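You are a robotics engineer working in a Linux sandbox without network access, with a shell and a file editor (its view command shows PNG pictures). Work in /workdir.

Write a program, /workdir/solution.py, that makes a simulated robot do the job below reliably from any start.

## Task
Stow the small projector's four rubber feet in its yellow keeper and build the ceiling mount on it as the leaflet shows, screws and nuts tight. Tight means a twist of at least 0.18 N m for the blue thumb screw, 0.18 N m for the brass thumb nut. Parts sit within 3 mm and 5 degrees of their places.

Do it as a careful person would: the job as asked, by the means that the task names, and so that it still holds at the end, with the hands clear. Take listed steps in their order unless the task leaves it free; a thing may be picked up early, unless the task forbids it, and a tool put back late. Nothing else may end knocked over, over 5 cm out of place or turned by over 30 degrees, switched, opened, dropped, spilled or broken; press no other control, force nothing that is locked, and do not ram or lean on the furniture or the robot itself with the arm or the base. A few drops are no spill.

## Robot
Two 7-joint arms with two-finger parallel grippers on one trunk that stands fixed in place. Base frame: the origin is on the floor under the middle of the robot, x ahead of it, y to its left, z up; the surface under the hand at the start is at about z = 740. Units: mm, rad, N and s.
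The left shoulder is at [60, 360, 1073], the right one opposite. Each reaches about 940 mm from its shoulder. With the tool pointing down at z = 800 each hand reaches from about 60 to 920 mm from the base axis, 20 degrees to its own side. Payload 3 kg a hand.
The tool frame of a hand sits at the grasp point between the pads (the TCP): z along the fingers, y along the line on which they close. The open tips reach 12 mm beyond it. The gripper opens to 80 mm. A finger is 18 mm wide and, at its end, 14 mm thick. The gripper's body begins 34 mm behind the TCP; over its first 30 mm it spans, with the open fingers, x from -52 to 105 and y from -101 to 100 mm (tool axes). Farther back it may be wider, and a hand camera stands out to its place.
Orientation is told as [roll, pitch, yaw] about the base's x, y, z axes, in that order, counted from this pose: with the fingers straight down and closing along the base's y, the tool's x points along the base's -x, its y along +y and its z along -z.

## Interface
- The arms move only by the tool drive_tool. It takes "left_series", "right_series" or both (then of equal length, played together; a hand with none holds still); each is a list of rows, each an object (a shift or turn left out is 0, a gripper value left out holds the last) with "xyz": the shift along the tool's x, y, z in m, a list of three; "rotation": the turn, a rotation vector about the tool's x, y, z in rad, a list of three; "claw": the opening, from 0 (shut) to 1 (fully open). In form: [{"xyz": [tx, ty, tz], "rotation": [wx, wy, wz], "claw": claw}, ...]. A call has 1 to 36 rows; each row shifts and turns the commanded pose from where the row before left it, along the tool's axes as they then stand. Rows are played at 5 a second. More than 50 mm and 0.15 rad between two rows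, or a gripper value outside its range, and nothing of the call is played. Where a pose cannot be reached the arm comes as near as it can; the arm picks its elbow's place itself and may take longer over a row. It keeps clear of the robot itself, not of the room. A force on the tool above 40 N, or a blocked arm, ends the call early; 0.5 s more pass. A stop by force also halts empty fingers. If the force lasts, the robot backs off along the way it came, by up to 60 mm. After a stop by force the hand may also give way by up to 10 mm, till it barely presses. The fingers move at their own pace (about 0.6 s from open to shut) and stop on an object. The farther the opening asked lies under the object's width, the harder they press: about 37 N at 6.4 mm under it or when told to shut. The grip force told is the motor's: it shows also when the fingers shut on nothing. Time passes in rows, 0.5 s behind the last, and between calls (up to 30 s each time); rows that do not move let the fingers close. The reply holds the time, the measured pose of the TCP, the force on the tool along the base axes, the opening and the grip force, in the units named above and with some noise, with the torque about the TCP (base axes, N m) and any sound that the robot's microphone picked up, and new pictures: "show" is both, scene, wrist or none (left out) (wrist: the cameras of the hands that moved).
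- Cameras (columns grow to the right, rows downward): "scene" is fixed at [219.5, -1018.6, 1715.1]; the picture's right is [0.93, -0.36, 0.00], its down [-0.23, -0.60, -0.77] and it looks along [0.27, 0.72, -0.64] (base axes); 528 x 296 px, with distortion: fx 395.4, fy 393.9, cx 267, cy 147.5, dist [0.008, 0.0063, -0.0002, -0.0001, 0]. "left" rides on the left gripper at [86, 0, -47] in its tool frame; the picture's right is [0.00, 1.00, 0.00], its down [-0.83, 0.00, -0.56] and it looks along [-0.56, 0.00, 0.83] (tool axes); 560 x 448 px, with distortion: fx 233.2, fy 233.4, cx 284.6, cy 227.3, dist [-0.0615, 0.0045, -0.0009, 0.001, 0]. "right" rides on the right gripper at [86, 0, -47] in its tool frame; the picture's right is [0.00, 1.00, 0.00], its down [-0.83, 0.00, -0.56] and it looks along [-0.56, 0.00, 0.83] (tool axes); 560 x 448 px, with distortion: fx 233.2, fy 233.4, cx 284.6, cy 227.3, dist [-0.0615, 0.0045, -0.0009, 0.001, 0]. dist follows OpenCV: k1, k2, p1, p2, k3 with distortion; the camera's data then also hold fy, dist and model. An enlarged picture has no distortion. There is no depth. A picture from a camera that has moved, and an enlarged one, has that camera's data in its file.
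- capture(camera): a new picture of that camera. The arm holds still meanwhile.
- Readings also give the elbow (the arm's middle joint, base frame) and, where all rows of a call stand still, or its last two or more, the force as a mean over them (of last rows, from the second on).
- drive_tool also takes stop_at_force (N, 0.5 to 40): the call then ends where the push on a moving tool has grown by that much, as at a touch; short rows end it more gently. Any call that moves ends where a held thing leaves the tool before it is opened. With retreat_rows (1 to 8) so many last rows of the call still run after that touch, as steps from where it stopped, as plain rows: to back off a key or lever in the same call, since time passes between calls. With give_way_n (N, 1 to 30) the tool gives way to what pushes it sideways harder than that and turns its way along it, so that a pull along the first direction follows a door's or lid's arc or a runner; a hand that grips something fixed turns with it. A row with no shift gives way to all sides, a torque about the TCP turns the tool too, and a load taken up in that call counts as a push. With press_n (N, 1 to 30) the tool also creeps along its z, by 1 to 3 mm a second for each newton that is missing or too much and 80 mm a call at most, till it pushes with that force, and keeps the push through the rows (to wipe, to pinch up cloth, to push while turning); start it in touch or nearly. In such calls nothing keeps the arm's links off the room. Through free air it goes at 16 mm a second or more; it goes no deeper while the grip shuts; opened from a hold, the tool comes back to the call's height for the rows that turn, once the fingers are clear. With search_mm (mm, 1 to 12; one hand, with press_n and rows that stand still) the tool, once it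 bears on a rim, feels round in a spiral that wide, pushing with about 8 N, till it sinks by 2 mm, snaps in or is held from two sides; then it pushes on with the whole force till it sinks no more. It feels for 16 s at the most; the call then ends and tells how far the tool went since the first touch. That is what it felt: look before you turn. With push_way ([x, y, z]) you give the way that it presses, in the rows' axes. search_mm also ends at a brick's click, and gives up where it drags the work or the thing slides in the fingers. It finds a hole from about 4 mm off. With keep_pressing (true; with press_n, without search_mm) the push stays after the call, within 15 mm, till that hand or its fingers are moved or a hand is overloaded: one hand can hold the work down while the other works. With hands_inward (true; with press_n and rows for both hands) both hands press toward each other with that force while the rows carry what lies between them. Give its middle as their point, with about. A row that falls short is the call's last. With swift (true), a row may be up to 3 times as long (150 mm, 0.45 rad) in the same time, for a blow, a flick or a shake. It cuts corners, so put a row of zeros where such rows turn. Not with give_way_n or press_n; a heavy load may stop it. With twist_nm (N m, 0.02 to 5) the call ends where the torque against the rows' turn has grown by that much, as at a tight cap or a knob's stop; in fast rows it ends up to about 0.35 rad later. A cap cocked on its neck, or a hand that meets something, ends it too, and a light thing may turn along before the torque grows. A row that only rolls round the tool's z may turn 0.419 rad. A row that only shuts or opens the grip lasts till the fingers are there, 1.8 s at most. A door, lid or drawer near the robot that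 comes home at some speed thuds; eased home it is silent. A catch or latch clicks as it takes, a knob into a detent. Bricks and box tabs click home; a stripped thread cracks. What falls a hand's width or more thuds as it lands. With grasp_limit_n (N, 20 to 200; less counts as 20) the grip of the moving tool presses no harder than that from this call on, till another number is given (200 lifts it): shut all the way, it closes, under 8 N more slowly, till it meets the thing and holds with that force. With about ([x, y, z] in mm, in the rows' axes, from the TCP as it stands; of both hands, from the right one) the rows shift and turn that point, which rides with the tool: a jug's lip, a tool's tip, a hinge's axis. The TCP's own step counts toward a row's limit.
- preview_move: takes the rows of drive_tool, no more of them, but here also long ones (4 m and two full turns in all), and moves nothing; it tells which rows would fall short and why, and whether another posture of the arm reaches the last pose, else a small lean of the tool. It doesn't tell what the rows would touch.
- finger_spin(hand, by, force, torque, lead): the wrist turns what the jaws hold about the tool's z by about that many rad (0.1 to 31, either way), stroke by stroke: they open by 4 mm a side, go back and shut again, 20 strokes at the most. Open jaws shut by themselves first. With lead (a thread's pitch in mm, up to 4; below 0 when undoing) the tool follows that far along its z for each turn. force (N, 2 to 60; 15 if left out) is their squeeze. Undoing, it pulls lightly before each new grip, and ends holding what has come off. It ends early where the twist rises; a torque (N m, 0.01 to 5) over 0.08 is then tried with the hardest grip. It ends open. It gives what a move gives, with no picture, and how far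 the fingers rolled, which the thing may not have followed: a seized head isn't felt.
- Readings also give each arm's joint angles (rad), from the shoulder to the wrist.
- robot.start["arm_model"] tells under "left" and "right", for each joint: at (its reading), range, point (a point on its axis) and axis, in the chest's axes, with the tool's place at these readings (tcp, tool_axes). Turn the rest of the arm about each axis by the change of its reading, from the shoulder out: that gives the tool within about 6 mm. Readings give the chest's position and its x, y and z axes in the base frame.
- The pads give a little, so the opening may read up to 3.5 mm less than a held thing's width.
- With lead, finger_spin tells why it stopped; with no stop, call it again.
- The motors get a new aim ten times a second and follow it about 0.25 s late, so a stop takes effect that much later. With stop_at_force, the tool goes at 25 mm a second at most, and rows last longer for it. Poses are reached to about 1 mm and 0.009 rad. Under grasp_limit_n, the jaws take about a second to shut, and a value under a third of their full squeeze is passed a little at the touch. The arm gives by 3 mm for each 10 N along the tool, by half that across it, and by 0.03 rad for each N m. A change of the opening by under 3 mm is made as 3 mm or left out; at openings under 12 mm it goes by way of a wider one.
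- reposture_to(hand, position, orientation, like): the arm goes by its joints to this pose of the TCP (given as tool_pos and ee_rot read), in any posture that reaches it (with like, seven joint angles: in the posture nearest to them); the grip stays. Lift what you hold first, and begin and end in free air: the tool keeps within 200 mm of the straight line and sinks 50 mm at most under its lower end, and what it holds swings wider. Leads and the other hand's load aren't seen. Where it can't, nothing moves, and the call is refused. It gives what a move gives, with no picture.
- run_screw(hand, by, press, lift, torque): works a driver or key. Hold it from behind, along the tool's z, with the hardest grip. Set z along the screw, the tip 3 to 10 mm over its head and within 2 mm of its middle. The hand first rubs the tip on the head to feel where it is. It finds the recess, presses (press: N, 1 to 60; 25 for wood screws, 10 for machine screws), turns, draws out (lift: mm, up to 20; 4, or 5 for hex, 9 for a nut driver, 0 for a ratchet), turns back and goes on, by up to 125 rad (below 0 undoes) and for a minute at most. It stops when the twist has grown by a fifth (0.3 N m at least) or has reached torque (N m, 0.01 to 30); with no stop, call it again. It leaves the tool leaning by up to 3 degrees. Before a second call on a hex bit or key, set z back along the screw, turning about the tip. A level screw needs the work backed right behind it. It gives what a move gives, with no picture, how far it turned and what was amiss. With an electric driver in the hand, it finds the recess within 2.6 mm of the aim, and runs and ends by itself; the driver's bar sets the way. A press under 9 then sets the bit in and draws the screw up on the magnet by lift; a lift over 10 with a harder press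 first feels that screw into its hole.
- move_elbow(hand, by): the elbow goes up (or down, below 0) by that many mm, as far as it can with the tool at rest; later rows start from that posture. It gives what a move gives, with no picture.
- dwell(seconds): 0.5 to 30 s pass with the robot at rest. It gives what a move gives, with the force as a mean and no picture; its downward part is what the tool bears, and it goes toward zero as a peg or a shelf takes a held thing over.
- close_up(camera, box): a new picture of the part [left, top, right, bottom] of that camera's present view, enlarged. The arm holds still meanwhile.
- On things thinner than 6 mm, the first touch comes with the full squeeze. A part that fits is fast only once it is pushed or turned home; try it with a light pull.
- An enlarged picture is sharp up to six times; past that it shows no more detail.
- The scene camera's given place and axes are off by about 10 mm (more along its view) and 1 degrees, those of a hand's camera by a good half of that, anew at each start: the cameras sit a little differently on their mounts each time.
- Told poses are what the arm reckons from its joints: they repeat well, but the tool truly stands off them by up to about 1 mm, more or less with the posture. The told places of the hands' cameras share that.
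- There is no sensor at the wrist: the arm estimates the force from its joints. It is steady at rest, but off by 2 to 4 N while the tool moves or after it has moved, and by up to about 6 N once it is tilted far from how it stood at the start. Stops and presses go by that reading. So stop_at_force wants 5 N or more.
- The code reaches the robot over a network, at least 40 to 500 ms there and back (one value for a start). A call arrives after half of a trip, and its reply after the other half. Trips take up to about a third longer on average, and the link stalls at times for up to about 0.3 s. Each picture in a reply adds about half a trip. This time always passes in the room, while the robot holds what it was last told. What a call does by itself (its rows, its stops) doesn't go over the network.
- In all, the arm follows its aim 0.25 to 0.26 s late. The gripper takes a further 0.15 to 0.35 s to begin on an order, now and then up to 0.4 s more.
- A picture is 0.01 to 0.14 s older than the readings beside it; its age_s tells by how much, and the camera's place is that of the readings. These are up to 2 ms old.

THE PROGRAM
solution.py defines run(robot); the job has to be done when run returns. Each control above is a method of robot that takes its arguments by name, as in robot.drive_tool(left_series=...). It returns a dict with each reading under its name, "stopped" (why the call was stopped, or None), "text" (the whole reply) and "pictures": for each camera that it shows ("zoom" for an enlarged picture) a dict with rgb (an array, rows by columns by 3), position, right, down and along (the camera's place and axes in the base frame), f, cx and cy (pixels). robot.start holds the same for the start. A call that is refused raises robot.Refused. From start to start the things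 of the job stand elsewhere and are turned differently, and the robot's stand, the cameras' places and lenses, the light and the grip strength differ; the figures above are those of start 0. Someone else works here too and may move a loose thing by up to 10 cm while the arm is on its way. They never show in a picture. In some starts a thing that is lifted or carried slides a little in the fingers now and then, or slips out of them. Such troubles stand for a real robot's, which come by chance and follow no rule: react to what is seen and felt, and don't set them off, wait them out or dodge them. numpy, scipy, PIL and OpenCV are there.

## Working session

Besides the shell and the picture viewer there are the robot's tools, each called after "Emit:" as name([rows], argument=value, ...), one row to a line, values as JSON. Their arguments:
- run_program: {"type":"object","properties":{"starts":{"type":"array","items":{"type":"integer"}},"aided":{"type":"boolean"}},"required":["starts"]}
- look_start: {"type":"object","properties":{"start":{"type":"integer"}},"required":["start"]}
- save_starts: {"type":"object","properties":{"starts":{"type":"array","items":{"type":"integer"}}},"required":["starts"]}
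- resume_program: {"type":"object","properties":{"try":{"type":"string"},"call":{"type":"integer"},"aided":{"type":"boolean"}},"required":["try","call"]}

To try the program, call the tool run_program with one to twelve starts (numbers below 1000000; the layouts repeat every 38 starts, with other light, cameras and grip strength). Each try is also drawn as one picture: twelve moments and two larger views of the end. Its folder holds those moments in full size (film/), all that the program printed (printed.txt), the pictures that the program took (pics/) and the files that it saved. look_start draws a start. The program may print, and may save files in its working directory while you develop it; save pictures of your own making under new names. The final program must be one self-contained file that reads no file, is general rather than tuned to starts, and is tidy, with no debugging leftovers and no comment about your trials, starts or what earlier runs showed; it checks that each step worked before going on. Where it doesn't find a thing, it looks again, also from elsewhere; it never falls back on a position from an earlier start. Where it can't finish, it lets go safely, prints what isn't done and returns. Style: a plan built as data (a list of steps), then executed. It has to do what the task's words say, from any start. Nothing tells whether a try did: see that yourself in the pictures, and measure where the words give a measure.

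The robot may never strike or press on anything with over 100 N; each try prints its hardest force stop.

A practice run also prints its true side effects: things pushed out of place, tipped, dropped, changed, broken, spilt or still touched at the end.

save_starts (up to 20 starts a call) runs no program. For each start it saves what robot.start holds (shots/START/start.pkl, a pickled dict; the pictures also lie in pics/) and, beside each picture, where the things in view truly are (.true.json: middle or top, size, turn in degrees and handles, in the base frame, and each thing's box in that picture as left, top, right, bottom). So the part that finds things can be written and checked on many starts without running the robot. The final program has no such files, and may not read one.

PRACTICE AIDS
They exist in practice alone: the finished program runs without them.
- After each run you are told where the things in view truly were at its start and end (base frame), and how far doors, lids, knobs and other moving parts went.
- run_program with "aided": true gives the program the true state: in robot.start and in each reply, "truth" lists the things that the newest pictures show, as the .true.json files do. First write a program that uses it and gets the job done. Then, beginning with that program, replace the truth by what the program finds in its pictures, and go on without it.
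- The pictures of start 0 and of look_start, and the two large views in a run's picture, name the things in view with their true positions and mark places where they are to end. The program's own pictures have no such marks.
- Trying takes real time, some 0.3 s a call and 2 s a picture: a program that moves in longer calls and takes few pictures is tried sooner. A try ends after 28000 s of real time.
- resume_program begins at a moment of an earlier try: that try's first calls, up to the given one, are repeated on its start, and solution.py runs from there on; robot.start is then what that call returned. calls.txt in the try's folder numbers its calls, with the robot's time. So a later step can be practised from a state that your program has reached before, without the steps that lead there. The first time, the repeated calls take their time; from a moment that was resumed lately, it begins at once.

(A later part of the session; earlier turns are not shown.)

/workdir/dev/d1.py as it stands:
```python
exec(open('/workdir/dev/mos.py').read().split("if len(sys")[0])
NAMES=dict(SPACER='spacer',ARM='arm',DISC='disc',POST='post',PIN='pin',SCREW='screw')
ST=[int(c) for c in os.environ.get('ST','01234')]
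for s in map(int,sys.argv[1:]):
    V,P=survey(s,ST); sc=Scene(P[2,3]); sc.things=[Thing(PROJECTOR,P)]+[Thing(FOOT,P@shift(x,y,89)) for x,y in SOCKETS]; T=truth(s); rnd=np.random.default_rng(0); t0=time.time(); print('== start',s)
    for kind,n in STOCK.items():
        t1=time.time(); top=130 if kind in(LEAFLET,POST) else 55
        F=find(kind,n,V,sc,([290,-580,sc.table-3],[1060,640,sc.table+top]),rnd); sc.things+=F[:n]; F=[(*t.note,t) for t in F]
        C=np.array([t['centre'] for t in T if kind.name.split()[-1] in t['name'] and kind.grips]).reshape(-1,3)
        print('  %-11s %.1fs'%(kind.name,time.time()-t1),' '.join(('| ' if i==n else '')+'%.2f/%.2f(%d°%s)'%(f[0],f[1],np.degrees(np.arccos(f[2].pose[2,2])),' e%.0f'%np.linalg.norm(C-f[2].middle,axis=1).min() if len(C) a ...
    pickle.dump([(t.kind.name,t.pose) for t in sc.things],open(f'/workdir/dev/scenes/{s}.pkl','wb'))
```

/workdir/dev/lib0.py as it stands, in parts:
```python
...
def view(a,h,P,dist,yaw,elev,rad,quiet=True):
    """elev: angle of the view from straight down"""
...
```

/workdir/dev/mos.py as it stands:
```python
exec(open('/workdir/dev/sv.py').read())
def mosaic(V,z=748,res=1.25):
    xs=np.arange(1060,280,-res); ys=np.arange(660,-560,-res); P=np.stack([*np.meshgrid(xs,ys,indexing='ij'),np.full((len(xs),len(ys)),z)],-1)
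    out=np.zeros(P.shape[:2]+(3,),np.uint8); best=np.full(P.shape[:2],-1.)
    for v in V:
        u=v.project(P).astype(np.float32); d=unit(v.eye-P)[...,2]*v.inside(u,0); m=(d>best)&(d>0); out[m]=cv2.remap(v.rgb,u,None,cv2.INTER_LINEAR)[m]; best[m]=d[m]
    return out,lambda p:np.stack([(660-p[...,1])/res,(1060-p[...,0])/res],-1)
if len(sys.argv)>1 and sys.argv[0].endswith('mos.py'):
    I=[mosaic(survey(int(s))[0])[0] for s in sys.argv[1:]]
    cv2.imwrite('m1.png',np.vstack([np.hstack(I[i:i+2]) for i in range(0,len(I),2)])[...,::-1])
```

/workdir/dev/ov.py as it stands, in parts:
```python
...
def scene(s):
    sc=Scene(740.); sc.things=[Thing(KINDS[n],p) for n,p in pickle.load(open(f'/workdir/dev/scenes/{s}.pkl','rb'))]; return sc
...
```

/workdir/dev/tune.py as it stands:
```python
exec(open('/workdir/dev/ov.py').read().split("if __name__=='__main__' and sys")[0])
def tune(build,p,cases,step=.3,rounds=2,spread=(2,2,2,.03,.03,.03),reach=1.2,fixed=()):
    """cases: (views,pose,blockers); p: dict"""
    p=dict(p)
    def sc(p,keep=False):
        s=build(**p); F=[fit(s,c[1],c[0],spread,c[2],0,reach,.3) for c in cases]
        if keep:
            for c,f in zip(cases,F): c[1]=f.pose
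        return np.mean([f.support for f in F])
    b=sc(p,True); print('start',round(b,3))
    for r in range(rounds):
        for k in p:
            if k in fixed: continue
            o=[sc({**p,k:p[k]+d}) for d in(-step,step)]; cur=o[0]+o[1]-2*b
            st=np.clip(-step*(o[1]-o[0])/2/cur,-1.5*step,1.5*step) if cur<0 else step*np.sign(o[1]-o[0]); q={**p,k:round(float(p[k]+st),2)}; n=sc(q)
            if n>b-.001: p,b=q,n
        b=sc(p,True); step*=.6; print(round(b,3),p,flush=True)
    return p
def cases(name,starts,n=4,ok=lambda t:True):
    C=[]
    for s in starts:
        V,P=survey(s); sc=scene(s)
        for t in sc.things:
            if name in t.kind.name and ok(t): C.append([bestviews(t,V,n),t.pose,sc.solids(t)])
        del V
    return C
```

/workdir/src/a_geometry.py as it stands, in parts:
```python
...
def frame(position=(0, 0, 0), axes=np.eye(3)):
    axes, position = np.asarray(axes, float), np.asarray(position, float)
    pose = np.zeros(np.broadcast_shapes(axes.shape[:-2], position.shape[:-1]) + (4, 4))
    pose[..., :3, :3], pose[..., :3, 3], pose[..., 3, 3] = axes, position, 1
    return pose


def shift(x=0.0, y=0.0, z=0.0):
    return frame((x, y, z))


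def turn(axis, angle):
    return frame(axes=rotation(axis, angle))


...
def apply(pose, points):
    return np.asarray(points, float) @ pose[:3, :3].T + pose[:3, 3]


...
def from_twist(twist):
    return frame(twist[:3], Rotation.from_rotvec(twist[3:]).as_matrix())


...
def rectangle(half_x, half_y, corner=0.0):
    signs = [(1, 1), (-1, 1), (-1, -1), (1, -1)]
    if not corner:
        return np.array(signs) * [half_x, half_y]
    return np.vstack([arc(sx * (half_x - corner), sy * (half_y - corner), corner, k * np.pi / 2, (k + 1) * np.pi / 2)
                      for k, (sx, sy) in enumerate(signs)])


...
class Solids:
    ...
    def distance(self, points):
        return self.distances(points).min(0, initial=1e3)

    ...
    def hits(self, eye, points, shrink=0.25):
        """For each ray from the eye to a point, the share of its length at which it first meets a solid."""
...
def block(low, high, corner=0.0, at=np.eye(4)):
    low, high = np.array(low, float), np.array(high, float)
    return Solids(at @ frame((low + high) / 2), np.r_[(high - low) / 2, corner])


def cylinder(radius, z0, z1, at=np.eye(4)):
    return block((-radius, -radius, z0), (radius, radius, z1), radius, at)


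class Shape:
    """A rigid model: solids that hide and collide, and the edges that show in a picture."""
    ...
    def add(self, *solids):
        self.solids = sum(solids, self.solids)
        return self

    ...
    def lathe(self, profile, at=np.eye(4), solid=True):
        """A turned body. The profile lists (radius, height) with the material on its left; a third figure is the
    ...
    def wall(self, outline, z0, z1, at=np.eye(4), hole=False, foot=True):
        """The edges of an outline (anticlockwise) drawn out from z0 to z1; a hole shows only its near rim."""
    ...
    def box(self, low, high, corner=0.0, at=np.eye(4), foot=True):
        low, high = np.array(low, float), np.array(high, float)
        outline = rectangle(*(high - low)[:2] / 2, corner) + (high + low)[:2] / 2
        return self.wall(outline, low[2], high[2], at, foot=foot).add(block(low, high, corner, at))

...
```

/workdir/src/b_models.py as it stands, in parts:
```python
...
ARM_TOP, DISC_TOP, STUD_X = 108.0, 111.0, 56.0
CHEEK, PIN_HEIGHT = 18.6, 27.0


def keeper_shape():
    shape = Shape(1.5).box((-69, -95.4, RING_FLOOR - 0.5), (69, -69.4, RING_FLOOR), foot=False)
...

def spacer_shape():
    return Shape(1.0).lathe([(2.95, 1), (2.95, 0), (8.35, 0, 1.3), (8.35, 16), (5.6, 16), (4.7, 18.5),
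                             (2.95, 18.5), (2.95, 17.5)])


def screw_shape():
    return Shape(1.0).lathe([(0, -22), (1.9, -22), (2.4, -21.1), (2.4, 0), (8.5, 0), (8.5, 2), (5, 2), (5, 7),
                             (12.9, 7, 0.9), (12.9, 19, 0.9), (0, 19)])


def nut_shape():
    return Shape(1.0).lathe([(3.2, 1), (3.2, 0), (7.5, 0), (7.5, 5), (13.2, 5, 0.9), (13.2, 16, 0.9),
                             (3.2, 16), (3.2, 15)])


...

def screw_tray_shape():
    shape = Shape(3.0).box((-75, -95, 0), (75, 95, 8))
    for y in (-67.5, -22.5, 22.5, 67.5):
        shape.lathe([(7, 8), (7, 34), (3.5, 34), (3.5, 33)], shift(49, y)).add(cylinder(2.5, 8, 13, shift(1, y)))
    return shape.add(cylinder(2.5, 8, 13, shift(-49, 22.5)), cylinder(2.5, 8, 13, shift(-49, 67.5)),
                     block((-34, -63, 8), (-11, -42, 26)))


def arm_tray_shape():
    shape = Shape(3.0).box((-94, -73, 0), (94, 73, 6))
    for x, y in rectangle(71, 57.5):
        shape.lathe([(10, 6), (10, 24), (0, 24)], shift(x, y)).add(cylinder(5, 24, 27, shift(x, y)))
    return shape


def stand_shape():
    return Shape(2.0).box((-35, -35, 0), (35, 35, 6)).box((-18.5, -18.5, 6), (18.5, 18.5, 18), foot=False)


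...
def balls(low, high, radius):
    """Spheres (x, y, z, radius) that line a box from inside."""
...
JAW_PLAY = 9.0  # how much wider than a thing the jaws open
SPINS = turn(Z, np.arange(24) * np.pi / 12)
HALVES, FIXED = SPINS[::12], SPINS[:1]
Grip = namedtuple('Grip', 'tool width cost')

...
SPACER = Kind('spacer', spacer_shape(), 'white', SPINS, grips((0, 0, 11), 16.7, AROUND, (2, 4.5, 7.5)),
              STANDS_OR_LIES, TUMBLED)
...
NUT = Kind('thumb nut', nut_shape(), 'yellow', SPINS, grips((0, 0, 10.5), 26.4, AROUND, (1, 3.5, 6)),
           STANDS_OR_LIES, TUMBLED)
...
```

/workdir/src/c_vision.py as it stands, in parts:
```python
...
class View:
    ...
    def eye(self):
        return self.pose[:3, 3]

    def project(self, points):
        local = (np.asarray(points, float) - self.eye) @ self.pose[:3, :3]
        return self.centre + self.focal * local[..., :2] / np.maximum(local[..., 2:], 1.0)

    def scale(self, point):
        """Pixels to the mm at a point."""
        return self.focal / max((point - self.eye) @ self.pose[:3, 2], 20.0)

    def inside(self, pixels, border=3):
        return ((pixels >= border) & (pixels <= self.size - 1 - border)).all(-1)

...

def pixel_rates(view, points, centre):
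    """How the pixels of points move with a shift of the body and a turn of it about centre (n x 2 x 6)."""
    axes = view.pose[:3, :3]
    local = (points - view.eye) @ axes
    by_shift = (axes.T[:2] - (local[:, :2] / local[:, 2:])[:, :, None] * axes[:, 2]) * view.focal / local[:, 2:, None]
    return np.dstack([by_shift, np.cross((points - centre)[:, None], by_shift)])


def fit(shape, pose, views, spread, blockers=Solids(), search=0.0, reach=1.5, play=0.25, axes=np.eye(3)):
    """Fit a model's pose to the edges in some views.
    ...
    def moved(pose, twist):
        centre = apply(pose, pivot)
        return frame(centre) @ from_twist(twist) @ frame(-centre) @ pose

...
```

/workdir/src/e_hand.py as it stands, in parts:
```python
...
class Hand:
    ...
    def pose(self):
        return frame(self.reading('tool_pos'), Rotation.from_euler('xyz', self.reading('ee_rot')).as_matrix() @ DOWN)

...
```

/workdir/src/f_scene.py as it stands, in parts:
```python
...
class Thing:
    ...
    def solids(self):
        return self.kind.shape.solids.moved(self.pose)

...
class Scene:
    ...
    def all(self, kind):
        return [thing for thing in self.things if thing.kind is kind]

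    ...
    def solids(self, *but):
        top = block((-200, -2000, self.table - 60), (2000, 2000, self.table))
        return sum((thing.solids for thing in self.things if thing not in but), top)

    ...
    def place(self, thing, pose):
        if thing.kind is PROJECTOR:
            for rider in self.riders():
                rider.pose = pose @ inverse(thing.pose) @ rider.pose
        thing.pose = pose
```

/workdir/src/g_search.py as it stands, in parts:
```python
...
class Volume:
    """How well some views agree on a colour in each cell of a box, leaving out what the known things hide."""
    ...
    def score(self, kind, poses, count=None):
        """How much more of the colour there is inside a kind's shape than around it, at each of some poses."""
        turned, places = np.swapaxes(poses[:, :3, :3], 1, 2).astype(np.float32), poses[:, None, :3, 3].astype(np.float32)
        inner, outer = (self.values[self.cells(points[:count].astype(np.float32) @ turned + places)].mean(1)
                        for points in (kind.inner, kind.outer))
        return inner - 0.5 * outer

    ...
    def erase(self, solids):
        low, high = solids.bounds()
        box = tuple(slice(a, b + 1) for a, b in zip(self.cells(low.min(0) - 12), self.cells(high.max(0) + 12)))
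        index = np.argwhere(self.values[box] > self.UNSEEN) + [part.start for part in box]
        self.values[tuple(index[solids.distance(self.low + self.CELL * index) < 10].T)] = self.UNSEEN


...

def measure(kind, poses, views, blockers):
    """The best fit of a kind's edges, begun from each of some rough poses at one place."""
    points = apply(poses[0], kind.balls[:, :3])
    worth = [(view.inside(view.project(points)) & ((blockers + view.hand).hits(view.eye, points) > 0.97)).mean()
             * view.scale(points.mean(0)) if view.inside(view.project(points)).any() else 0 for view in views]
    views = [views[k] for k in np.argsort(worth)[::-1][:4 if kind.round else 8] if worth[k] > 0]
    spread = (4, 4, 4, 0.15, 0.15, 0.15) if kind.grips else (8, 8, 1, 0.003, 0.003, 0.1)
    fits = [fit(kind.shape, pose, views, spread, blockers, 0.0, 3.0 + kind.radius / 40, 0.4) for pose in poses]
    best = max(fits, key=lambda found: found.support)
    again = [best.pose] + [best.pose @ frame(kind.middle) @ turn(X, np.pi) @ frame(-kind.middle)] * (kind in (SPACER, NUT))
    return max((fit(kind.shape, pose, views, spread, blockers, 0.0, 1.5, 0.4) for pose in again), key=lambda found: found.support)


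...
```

```bash
cd /workdir
cat > dev/t1.py <<'E'
exec(open('/workdir/dev/tune.py').read())
def tray(hx,hy,t,r,h,ri,x,p):
    s=Shape(3.0).box((-hx,-hy,0),(hx,hy,t))
    for y in(-1.5,-.5,.5,1.5): s.lathe([(r,t),(r,h),(ri,h),(ri,h-1)],shift(x,y*p))
    return s
tune(tray,dict(hx=75,hy=95,t=6.5,r=7,h=31,ri=3.3,x=49,p=45),cases('screw tray',[24,0,13,16]),1,3,(3,3,.01,.001,.001,.02),2.5)
def atray(hx,hy,t,r,h,r2,h2,x,y):
    s=Shape(3.0).box((-hx,-hy,0),(hx,hy,t))
    for a,b in rectangle(x,y): s.lathe([(r,t),(r,h),(r2,h),(r2,h2),(0,h2)],shift(a,b))
    return s
tune(atray,dict(hx=94,hy=73,t=6,r=10,h=24,r2=5,h2=27,x=71,y=57.5),cases('arm tray',[24,5,13,16]),1,3,(3,3,.01,.001,.001,.02),2.5)
E
cat > dev/t2.py <<'E'
exec(open('/workdir/dev/tune.py').read())
def stand(hx,t,o,h,i): return Shape(2.0).box((-hx,-hx,0),(hx,hx,t)).box((-o,-o,t),(o,o,h),foot=False).wall(rectangle(i,i),h-1,h,hole=True,foot=False)
tune(stand,dict(hx=35,t=6,o=18.5,h=18,i=15.7),cases('stand',[24,4,13,15]),.7,3,(3,3,.01,.001,.001,.02),2)
def screw(L,rs,rf,tf,rn,z1,R,z2,f): return Shape(1.0).lathe([(0,-L),(rs-.5,-L),(rs,-L+.9),(rs,0),(rf,0),(rf,tf),(rn,tf),(rn,z1),(R,z1,f),(R,z2,f),(0,z2)])
tune(screw,dict(L=22,rs=2.4,rf=8.5,tf=2,rn=5,z1=7,R=12.9,z2=19,f=.9),cases('thumb screw',[24,0,5],ok=lambda t:abs(t.pose[2,2])<.05),.3,2)
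def spacer(b,R,f,h,r1,r2,H): return Shape(1.0).lathe([(b,1),(b,0),(R,0,f),(R,h),(r1,h),(r2,H),(b,H),(b,H-1)])
tune(spacer,dict(b=2.95,R=8.35,f=1.3,h=16,r1=5.6,r2=4.7,H=18.5),cases('spacer',[24,0,13],ok=lambda t:t.pose[2,2]>-.5),.2,2)
def nut(b,rc,hc,R,H,f): return Shape(1.0).lathe([(b,1),(b,0),(rc,0),(rc,hc),(R,hc,f),(R,H,f),(b,H),(b,H-1)])
tune(nut,dict(b=3.2,rc=7.5,hc=5,R=13.2,H=16,f=.9),cases('nut',[24,0,1,11,15,31]),.3,2)
E
(python dev/t1.py > /tmp/c.txt & python dev/t2.py > /tmp/d.txt; wait); cat /tmp/c.txt /tmp/d.txt;  cat /tmp/a.txt /tmp/b.txt | grep -vE "tray|stand|leaf" | sed 's/  */ /g; s/mount//; s/thumb//; s/locking//; s/drop//; s/ [0-9.]*s / /; s/0\././g; s/\(| [^ ]*\).*/\1/' | paste - - - - - - - - | sed 's/\t//g'
```

```text
start 0.565
0.76 {'hx': 76.0, 'hy': 95.09, 't': 7.02, 'r': 7.11, 'h': 32.0, 'ri': 3.43, 'x': 48.52, 'p': 46.0}
0.784 {'hx': 76.23, 'hy': 95.13, 't': 6.94, 'r': 7.33, 'h': 32.2, 'ri': 3.36, 'x': 48.44, 'p': 46.09}
0.785 {'hx': 76.23, 'hy': 95.17, 't': 7.12, 'r': 7.34, 'h': 32.27, 'ri': 3.35, 'x': 48.41, 'p': 46.1}
start 0.587
0.654 {'hx': 95.5, 'hy': 71.5, 't': 5.93, 'r': 8.5, 'h': 24.0, 'r2': 4.83, 'h2': 27, 'x': 71, 'y': 57.74}
0.727 {'hx': 94.9, 'hy': 71.85, 't': 6.14, 'r': 8.61, 'h': 23.88, 'r2': 4.89, 'h2': 26.88, 'x': 71.57, 'y': 57.74}
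0.752 {'hx': 94.72, 'hy': 71.81, 't': 6.25, 'r': 8.79, 'h': 24.07, 'r2': 5.25, 'h2': 26.52, 'x': 72.02, 'y': 57.74}
start 0.739
0.772 {'hx': 35, 't': 6.63, 'o': 18.5, 'h': 17.6, 'i': 15.97}
0.78 {'hx': 34.82, 't': 6.42, 'o': 18.5, 'h': 17.42, 'i': 16.04}
0.782 {'hx': 34.89, 't': 6.35, 'o': 18.43, 'h': 17.32, 'i': 16.04}
start 0.728
0.758 {'L': 22.45, 'rs': 2.18, 'rf': 8.4, 'tf': 2.16, 'rn': 4.7, 'z1': 7.35, 'R': 12.7, 'z2': 18.94, 'f': 0.86}
0.758 {'L': 22.36, 'rs': 2.11, 'rf': 8.33, 'tf': 2.23, 'rn': 4.88, 'z1': 7.08, 'R': 12.66, 'z2': 18.93, 'f': 0.93}
start 0.742
0.769 {'b': 2.65, 'R': 8.22, 'f': 1.17, 'h': 16.18, 'r1': 5.4, 'r2': 4.61, 'H': 18.66}
0.77 {'b': 2.7, 'R': 8.24, 'f': 1.15, 'h': 16.18, 'r1': 5.28, 'r2': 4.59, 'H': 18.69}
start 0.837
0.859 {'b': 2.97, 'rc': 7.27, 'hc': 5.34, 'R': 13.09, 'H': 16.07, 'f': 1.01}
0.862 {'b': 2.97, 'rc': 7.0, 'hc': 5.15, 'R': 13.07, 'H': 16.06, 'f': 1.13}
== start 5  disc .76/.75(0° e1)  arm .87/.66(0° e1) .85/.54(11° e1)  post .87/.50(0° e1)  pin .77/.76(89° e1)  screw .79/.59(90°) .74/.59(89° e0) .67/.64(89° e1) .55/.54(18°)  nut .88/.71(0°) .90/.69(1°) spacer .86/.66(179° e1) .80/.60(179° e3) .75/.52(1° e2) .79/.40(0° e1) | .44/.52(83°)
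== start 24  disc .74/.76(0° e1)  arm .87/.62(19° e1) .87/.61(10° e1) | .01/.29(10°)  post .91/.55(0° e1)  pin .73/.72(90° e1)  screw .68/.69(89° e1) .70/.64(90°) .72/.59(91°) .45/.68(69° e4)  nut .86/.75(2°) .80/.73(2°) spacer .75/.74(91° e1) .77/.67(0° e1) .79/.64(179° e0) .63/.44(169° e2) | .28/.52(43°)
== start 0  disc .77/.70(0° e1)  arm .89/.74(19° e1) .88/.70(19° e1)  post .92/.56(0° e0)  pin .72/.73(87° e2)  screw .78/.71(90°) .77/.71(90°) .74/.64(89° e1) .76/.58(89° e1)  nut .84/.71(49°) .80/.68(1°) spacer .80/.55(0° e1) .80/.54(178° e2) .66/.51(16° e2) .40/.66(179°) | .36/.52(178°)
== start 12  disc .75/.74(0° e2)  arm .87/.67(0° e1) .88/.60(16° e1)  post .31/.45(67° e5) | .33/.40(34°)  pin .70/.78(89° e1)  screw .75/.69(90° e1) .78/.63(89°) .68/.73(70°) .64/.67(90° e1)  nut .89/.60(2°) .80/.61(1°) spacer .82/.66(0° e1) .78/.65(0° e1) .77/.56(178° e2) .75/.48(5° e1) | .41/.63(178°)
== start 1  disc .79/.69(0° e2)  arm .86/.72(11° e1) .81/.67(0° e1)  post .30/.50(35° e24) | .36/.37(41°)  pin .69/.76(89° e2)  screw .83/.76(90°) .78/.74(90° e2) .75/.67(90° e2) .53/.60(83°) | .29/.14(15°)  nut .89/.71(2°) .80/.73(88°) spacer .78/.62(0° e1) .78/.50(0° e1) .55/.55(1° e3) .55/.54(176° e2) | .36/.65(178°)
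== start 4  disc .77/.67(0° e1)  arm .82/.68(0° e1) .83/.64(0° e1)  post .25/.46(8° e4) | .16/.47(49°)  pin .71/.72(87° e2)  screw .75/.75(90° e3) .74/.73(90°) .63/.60(90°) .57/.59(88° e4)  nut .74/.57(1°) .49/.55(39°) | .62/.16(92°) spacer .86/.63(0° e2) .70/.55(0° e2) .64/.47(179° e3) .38/.61(178°) | .42/.48(167°
== start 9  disc .77/.75(0° e1)  arm .86/.68(0° e0) .86/.67(20° e1)  post .51/.48(4° e3) | .16/.44(72°)  pin .74/.73(88° e2)  screw .71/.81(1°) .73/.76(69° e1) .76/.70(89°) .47/.73(77° e4)  nut .85/.69(2°) .83/.54(2°) spacer .87/.60(179° e3) .79/.50(0° e1) .70/.41(179° e1) .36/.56(178°) | .08/.53(142°)
== start 11  disc .76/.71(0° e1)  arm .82/.64(0° e1) .79/.47(16° e1)  post .69/.37(57°) | .18/.33(73°)  pin .76/.75(88° e1)  screw .73/.71(89° e1) .79/.60(90°) .72/.59(90° e1) .53/.61(78°) | .71/.19(64°)  nut .90/.71(2°) .82/.74(89°) spacer .86/.49(179° e2) .82/.46(178° e2) .72/.42(0° e1) .49/.46(90°) | .38/.55(170°)
== start 13  disc .75/.74(0° e1)  arm .86/.63(14° e1) .84/.55(16° e1)  post .47/.46(5° e1) | .26/.39(42°)  pin .73/.75(88° e1)  screw .73/.67(90° e1) .76/.60(90°) .77/.58(90°) .51/.62(83° e2) | .73/.20(70°)  nut .87/.69(1°) .83/.68(2°) spacer .79/.56(179° e3) .74/.55(91° e4) .72/.56(1° e2) .59/.51(0° e3) | .43/.54(83°)
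== start 15  disc .77/.76(0° e1)  arm .88/.68(19° e1) .85/.69(0° e1)  post .42/.47(71° e2) | .41/.36(89°)  pin .68/.76(89° e1)  screw .68/.77(70° e1) .72/.63(90°) .72/.61(90°) .74/.54(90° e2)  nut .83/.69(1°) .79/.51(1°) spacer .79/.63(0° e1) .81/.59(0° e1) .75/.56(0° e1) .73/.52(0° e1) | .37/.60(177°)
== start 16  disc .76/.79(0° e1)  arm .86/.67(0° e1) .93/.54(23° e1) | .11/.42(21°)  post .23/.46(72° e5) | .15/.43(43°)  pin .76/.72(89° e2)  screw .79/.78(90° e0) .71/.71(88° e1) .69/.68(90°) .54/.44(10°) | .73/.18(100°)  nut .79/.69(3°) .82/.66(1°) spacer .79/.72(0° e1) .83/.68(0° e1) .82/.46(179° e2) .07/.55(92°) | .04/.58(88°)
== start 21  disc .76/.75(0° e2)  arm .86/.69(0° e2) .83/.68(0° e1)  post .92/.47(0° e2)  pin .75/.72(88° e1)  screw .78/.66(90° e1) .73/.63(90° e2) .72/.64(90°) .75/.58(89°)  nut .85/.70(1°) .78/.63(0°) spacer .81/.53(0° e1) .82/.53(0° e1) .78/.46(0° e1) .75/.45(0° e1) | .34/.61(179°)
== start 31  disc .73/.70(0° e1)  arm .87/.69(0° e2) .85/.68(12° e2)  post .87/.61(35° e1)  pin .71/.75(89° e1)  screw .80/.72(90° e1) .76/.68(89°) .77/.66(90° e1) .73/.62(90°)  nut .87/.72(2°) .86/.51(2°) spacer .86/.59(179° e2) .80/.60(0° e1) .79/.54(170° e1) .77/.52(0° e0) | .42/.63(178°)
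== start 32  disc .80/.74(0° e2)  arm .86/.66(12° e1) .76/.60(11° e1)  post .35/.23(56°) | .16/.39(76°)  pin .72/.77(90° e1)  screw .60/.76(88°) .70/.60(89°) .73/.53(90° e1) .66/.56(88° e3)  nut .85/.66(1°) .83/.68(2°) spacer .82/.68(91° e1) .84/.49(0° e1) .83/.48(178° e3) .75/.49(1° e2)
```

```bash
cd /workdir; C=6 S=.5 python dev/ov.py 5:spacer:0 5:spacer:1 24:spacer:2 9:spacer:0 9:spacer:3 0:spacer:3 11:spacer:3 16:spacer:3 4:nut:1 5:nut:0
```

```text
(no output)
```

View /workdir/m1.png

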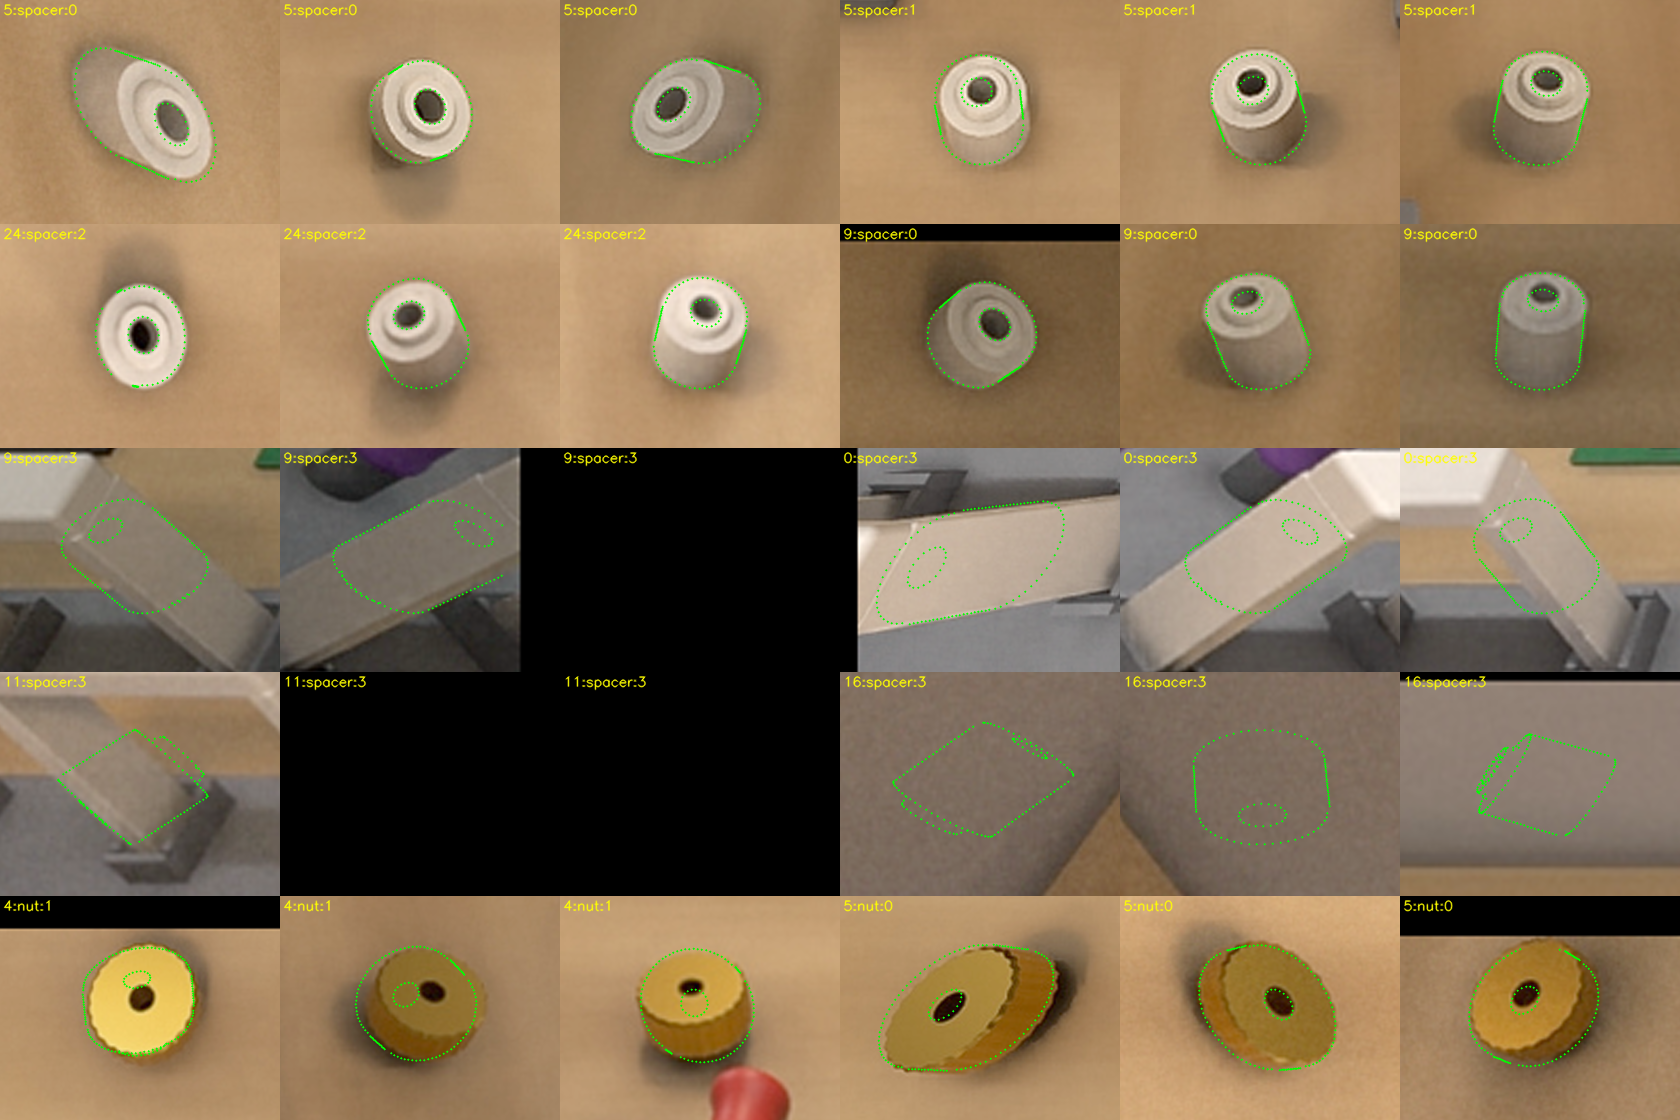

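```bash
cd /workdir; python - <<'E'
s=open('src/b_models.py').read()
def rep(name,body):
    global s
    a=s.index('def '+name); b=s.index('\n\n\n',a); s=s[:a]+'def '+name+'():\n'+body+s[b:]
rep('spacer_shape','''    return Shape(1.0).lathe([(2.75, 1), (2.75, 0), (8.28, 0, 1.2), (8.28, 16.1), (5.4, 16.1), (4.65, 18.6),
                             (2.75, 18.6), (2.75, 17.6)])''')
rep('screw_shape','''    return Shape(1.0).lathe([(0, -22.3), (1.7, -22.3), (2.25, -21.4), (2.25, 0), (8.4, 0), (8.4, 2.1), (4.9, 2.1), (4.9, 7),
                             (12.7, 7, 0.9), (12.7, 19, 0.9), (0, 19)])''')
rep('nut_shape','''    return Shape(1.0).lathe([(3, 1), (3, 0), (7.2, 0), (7.2, 5.2), (12.9, 5.2), (12.9, 15.9), (3, 15.9), (3, 15)])''')
rep('screw_tray_shape','''    shape = Shape(3.0).box((-76.2, -95.1, 0), (76.2, 95.1, 7))
    for y in (-69, -23, 23, 69):
        shape.lathe([(7.3, 7), (7.3, 32.2), (3.4, 32.2), (3.4, 31)], shift(48.4, y)).add(cylinder(2.5, 7, 12, shift(1, y)))
    return shape.add(cylinder(2.5, 7, 12, shift(-49, 23)), cylinder(2.5, 7, 12, shift(-49, 69)),
                     block((-34, -63, 7), (-11, -42, 26)))''')
rep('arm_tray_shape','''    shape = Shape(3.0).box((-94.8, -71.8, 0), (94.8, 71.8, 6.2))
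    for x, y in rectangle(72, 57.7):
        shape.lathe([(8.8, 6.2), (8.8, 24), (5.2, 24), (5.2, 26.6), (0, 26.6)], shift(x, y))
    return shape''')
rep('stand_shape','''    shape = Shape(2.0).box((-35, -35, 0), (35, 35, 6.3)).wall(rectangle(18.4, 18.4), 6.3, 17.4, foot=False)
    return shape.wall(rectangle(16, 16), 6.3, 17.4, hole=True, foot=False).add(
        *(block((16, -18.4, 6.3), (18.4, 18.4, 17.4), 0, side) for side in SPINS[::6]))''')
s=s.replace("SPINS = turn(Z, np.arange(24) * np.pi / 12)\nHALVES, FIXED = SPINS[::12], SPINS[:1]\n","").replace("CHEEK, PIN_HEIGHT = 18.6, 27.0\n","CHEEK, PIN_HEIGHT = 18.6, 27.0\nSPINS = turn(Z, np.arange(24) * np.pi / 12)\nHALVES, FIXED = SPINS[::12], SPINS[:1]\n")
open('src/b_models.py','w').write(s)
s=open('src/g_search.py').read()
s=s.replace("inner - 0.5 * outer","inner - 0.75 * outer")
a=s.index("def measure(")
s=s[:a]+'''def measure(kind, poses, views, blockers, random):
    """The best fit of a kind's edges, begun from each of some rough poses at one place."""
    points = apply(poses[0], kind.balls[:, :3])
    worth = [(view.inside(view.project(points)) & ((blockers + view.hand).hits(view.eye, points) > 0.97)).mean()
             * view.scale(points.mean(0)) if view.inside(view.project(points)).any() else 0 for view in views]
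    views = [views[k] for k in np.argsort(worth)[::-1][:4 if kind.round else 7] if worth[k] > 0]
    spread = np.array([5, 5, 5, 0.15, 0.15, 0.15] if kind.grips else [8, 8, 0.5, 0.003, 0.003, 0.1])
    reach = 2.5 + kind.radius / 30

    def tried(pose, search):
        return fit(kind.shape, pose, views, spread, blockers, search, reach, 0.4)

    fits = sorted((tried(pose, 2 * reach) for pose in poses), key=evidence, reverse=True)
    for k in range(16):
        if fits[0].support < (0.72 if kind.grips else 0.6) and fits[0].support > 0.1 + 0.02 * k:
            pose = fits[k % 3 % len(fits)].pose
            centre = apply(pose, kind.middle)
            fits.append(tried(frame(centre) @ from_twist(random.normal(size=6) * spread) @ frame(-centre) @ pose, 3 * reach))
            fits.sort(key=evidence, reverse=True)
    sides = [np.eye(4)] + [frame(kind.middle) @ turn(X, np.pi) @ frame(-kind.middle)] * (kind in (SPACER, NUT))
    return max((fit(kind.shape, fits[0].pose @ side, views, spread, blockers, 0.0, 1.5, 0.4) for side in sides), key=evidence)


def find(kind, count, views, scene, region, random):
    """Look for up to so many more things of a kind in a region (two corners) of the table."""
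    volume = Volume(views, kind.colour, *region, scene.things)
    found = []
    for _ in range(count + 6):
        guesses = volume.guesses(kind, scene.table, random)
        if not guesses or guesses[0][1] < 0.15 or sum(merit > 0.62 for merit, _ in found) >= count:
            break
        volume.erase(kind.shape.solids.moved(guesses[0][0]))
        best = measure(kind, [pose for pose, _ in guesses[:12]], views, scene.solids(), random)
        thing = Thing(kind, best.pose)
        thing.note = (best.support, guesses[0][1])
        merit = best.support * best.count / (best.count + 25)
        twins = [entry for entry in found if np.mean(entry[1].solids.distance(apply(thing.pose, kind.inner)) < 2) > 0.3]
        if all(merit > other for other, _ in twins):
            found = [entry for entry in found if entry not in twins] + [(merit, thing)]
    return [thing for merit, thing in sorted(found, key=lambda entry: -entry[0])]
'''
open('src/g_search.py','w').write(s)
s=open('src/c_vision.py').read()
s=s.replace('''def pixel_rates(''','''def evidence(found):
    """Ranks fits of one thing in the same views: edges that show count for it, those that don't against it."""
    return found.count * (found.support - 0.3) if found.support > 0.3 else found.support - 0.3


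def pixel_rates(''')
open('src/c_vision.py','w').write(s)
E
cat > dev/dall.sh <<'E'
cd /workdir; (python dev/d1.py 5 24 0 12 1 4 9 > /tmp/a.txt &  python dev/d1.py 11 13 15 16 21 31 32 > /tmp/b.txt; wait)
cat /tmp/a.txt /tmp/b.txt | sed 's/  */ /g; s/mount//; s/thumb//; s/locking//; s/drop//; s/ [0-9.]*s / /; s/0\.//g; s/\(| [^ (]*\).*/\1/; s/\/[0-9.-]*//g; s/(0°)//g; s/ e[012])/)/g; s/screw tray/T1/; s/arm tray/T2/; s/post stand/St/; s/leaflet/L/; s/== start//' | paste - - - - - - - - - - - - | sed 's/\t//g; s/  */ /g'
E
time bash dev/dall.sh
```

```text
 5 L 78 disc 77(0°) arm 87(0°) 85(11°) post 87(0°) T1 80 T2 82 St 76 pin 78(88°) screw 82(89°) 78(89°) 78(89°) 71(89°) nut 82(2°) 83(3°) spacer 88(0°) 88(0°) 82(0°) 80(0°) | 51
 24 L 86 disc 75(0°) arm 87(19°) 87(10°) post 91(0°) T1 80 T2 78 St 81 pin 73(90°) screw 78(89°) 76(90°) 74(90°) 71(89°) nut 81(4°) 78(3°) spacer 80(0°) 79(0°) 77(90°) 73(0°)
 0 L 73(1°) disc 77(0°) arm 89(19°) 88(19°) post 94(0°) T1 80 | 34 T2 74 St 71 pin 72(87°) screw 80(89°) 78(90°) 77(89°) 77(89°) nut 82(3°) 80(52°) spacer 86(0°) 82(0°) 79(0°) 80(0°) | 50
 12 L 71 disc 78(0°) arm 89(16°) 87(0°) post 79(69°) T1 83 | 41 T2 78 St 77 pin 72(89°) screw 81(89°) 75(89°) 73(89°) 70(69°) nut 84(3°) 79(3°) spacer 84(0°) 81(0°) 80(0°) 77(0°) | 45
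 1 L 79 disc 79(0°) arm 87(11°) 81(0°) post 42(67°) | 37 T1 79 | 42 T2 80 St 78 pin 72(87°) screw 84(90°) 83(90°) 77(90°) 73(89°) nut 86(3°) 77(88°) spacer 79(0°) 79(0°) 77(0°) 75(0°) | 47
 4 L 77 disc 76(0°) arm 83(0°) 82(0°) post 88(0°) T1 79 T2 74 St 79 pin 48(89°) | 42 screw 75(89°) 75(89°) 72(90° e3) 66(89° e4) nut 78(2°) 66(2°) spacer 88(0°) 78(0°) 74(1°) 67(0°) | 42
 9 L 80 disc 77(0°) arm 87(0°) 87(20°) post 89(0°) | 20 T1 73 | 44 T2 81 St 78 pin 75(88°) screw 90(1°) 78(89°) 76(69°) 76(89°) nut 82(3°) 79(2°) spacer 83(0°) 80(0°) 79(0°) 50(178°) | 54
 11 L 63 | 59 disc 76(0°) arm 82(0°) 79(16°) post 71(82°) | 52 T1 79 T2 76 St 72 pin 78(89°) screw 82(89°) 77(89°) 75(89°) 75(90°) nut 86(3°) 76(89°) spacer 85(0°) 84(0°) 82(0°) 77(0°) | 49
 13 L 84 disc 76(0°) arm 85(14°) 84(16°) post 81(0°) T1 76 | 38 T2 79 St 80 pin 73(90°) screw 79(90°) 79(89°) 76(89°) 75(89°) nut 81(3°) 80(2°) spacer 84(90°) 80(0°) 79(0°) 78(0°)
 15 L 69 disc 78(0°) arm 88(19°) 85(0°) post 81(69°) T1 78 T2 81 St 82 pin 68(90°) screw 77(89°) 77(71°) 76(90°) 75(90°) nut 82(2°) 82(2°) spacer 83(0°) 81(0°) 77(0°) 75(0°)
 16 L 66 | 43 disc 78(0°) arm 93(23°) 86(0°) | 28 post 23(71° e7) | 19 T1 79 T2 79 St 79 pin 76(89°) screw 81(89°) 76(89°) 75(89°) 53(28°) | 50 nut 81(1°) 79(3°) spacer 83(0°) 80(0°) 79(0°) 71(0°)
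 21 L 85 disc 76(0°) arm 86(0°) 84(0°) post 90(0°) T1 77 T2 81 St 77 pin 76(88°) screw 81(90°) 78(89°) 78(89°) 73(90°) nut 81(3°) 73(2°) spacer 83(0°) 82(0°) 80(0°) 76(0°) | 49
 31 L 70 disc 73(0°) arm 87(0°) 85(12°) post 87(35°) T1 79 T2 76 St 78 pin 72(89°) screw 83(89°) 78(90°) 77(90°) 77(89°) nut 83(2°) 81(3°) spacer 84(0°) 83(0°) 81(0°) 79(0°) | 51
 32 L 58 | 48 disc 79(0°) arm 86(12°) 75(11°) post 74(109°) | 38 T1 82 T2 69 St 70 pin 74(89°) screw 77(90°) 76(90°) 70(90°) 69(88°) nut 83(2°) 78(3°) spacer 85(1°) 83(91°) 81(0°) 78(0°)
real	3m58.319s
user	7m44.472s
sys	0m2.417s
```

```bash
cd /workdir
C=6 S=.5 python dev/ov.py 1:post 16:drop 32:drop 11:drop 4:pin 16:thumb\ screw:3 9:spacer:3 4:thumb\ screw:3 4:nut:1 32:leaf; grep -A12 "start 9" /tmp/a.txt | grep spacer
```

```text
  spacer      6.1s 0.83/0.59(0° e2) 0.80/0.60(0° e1) 0.79/0.57(0° e1) 0.50/0.54(178°) | 0.54/0.50(93°) 0.13/0.51(95°) 0.13/0.53(37°) 0.09/0.53(42°) 0.09/0.51(92°) 0.06/0.52(176°)
```

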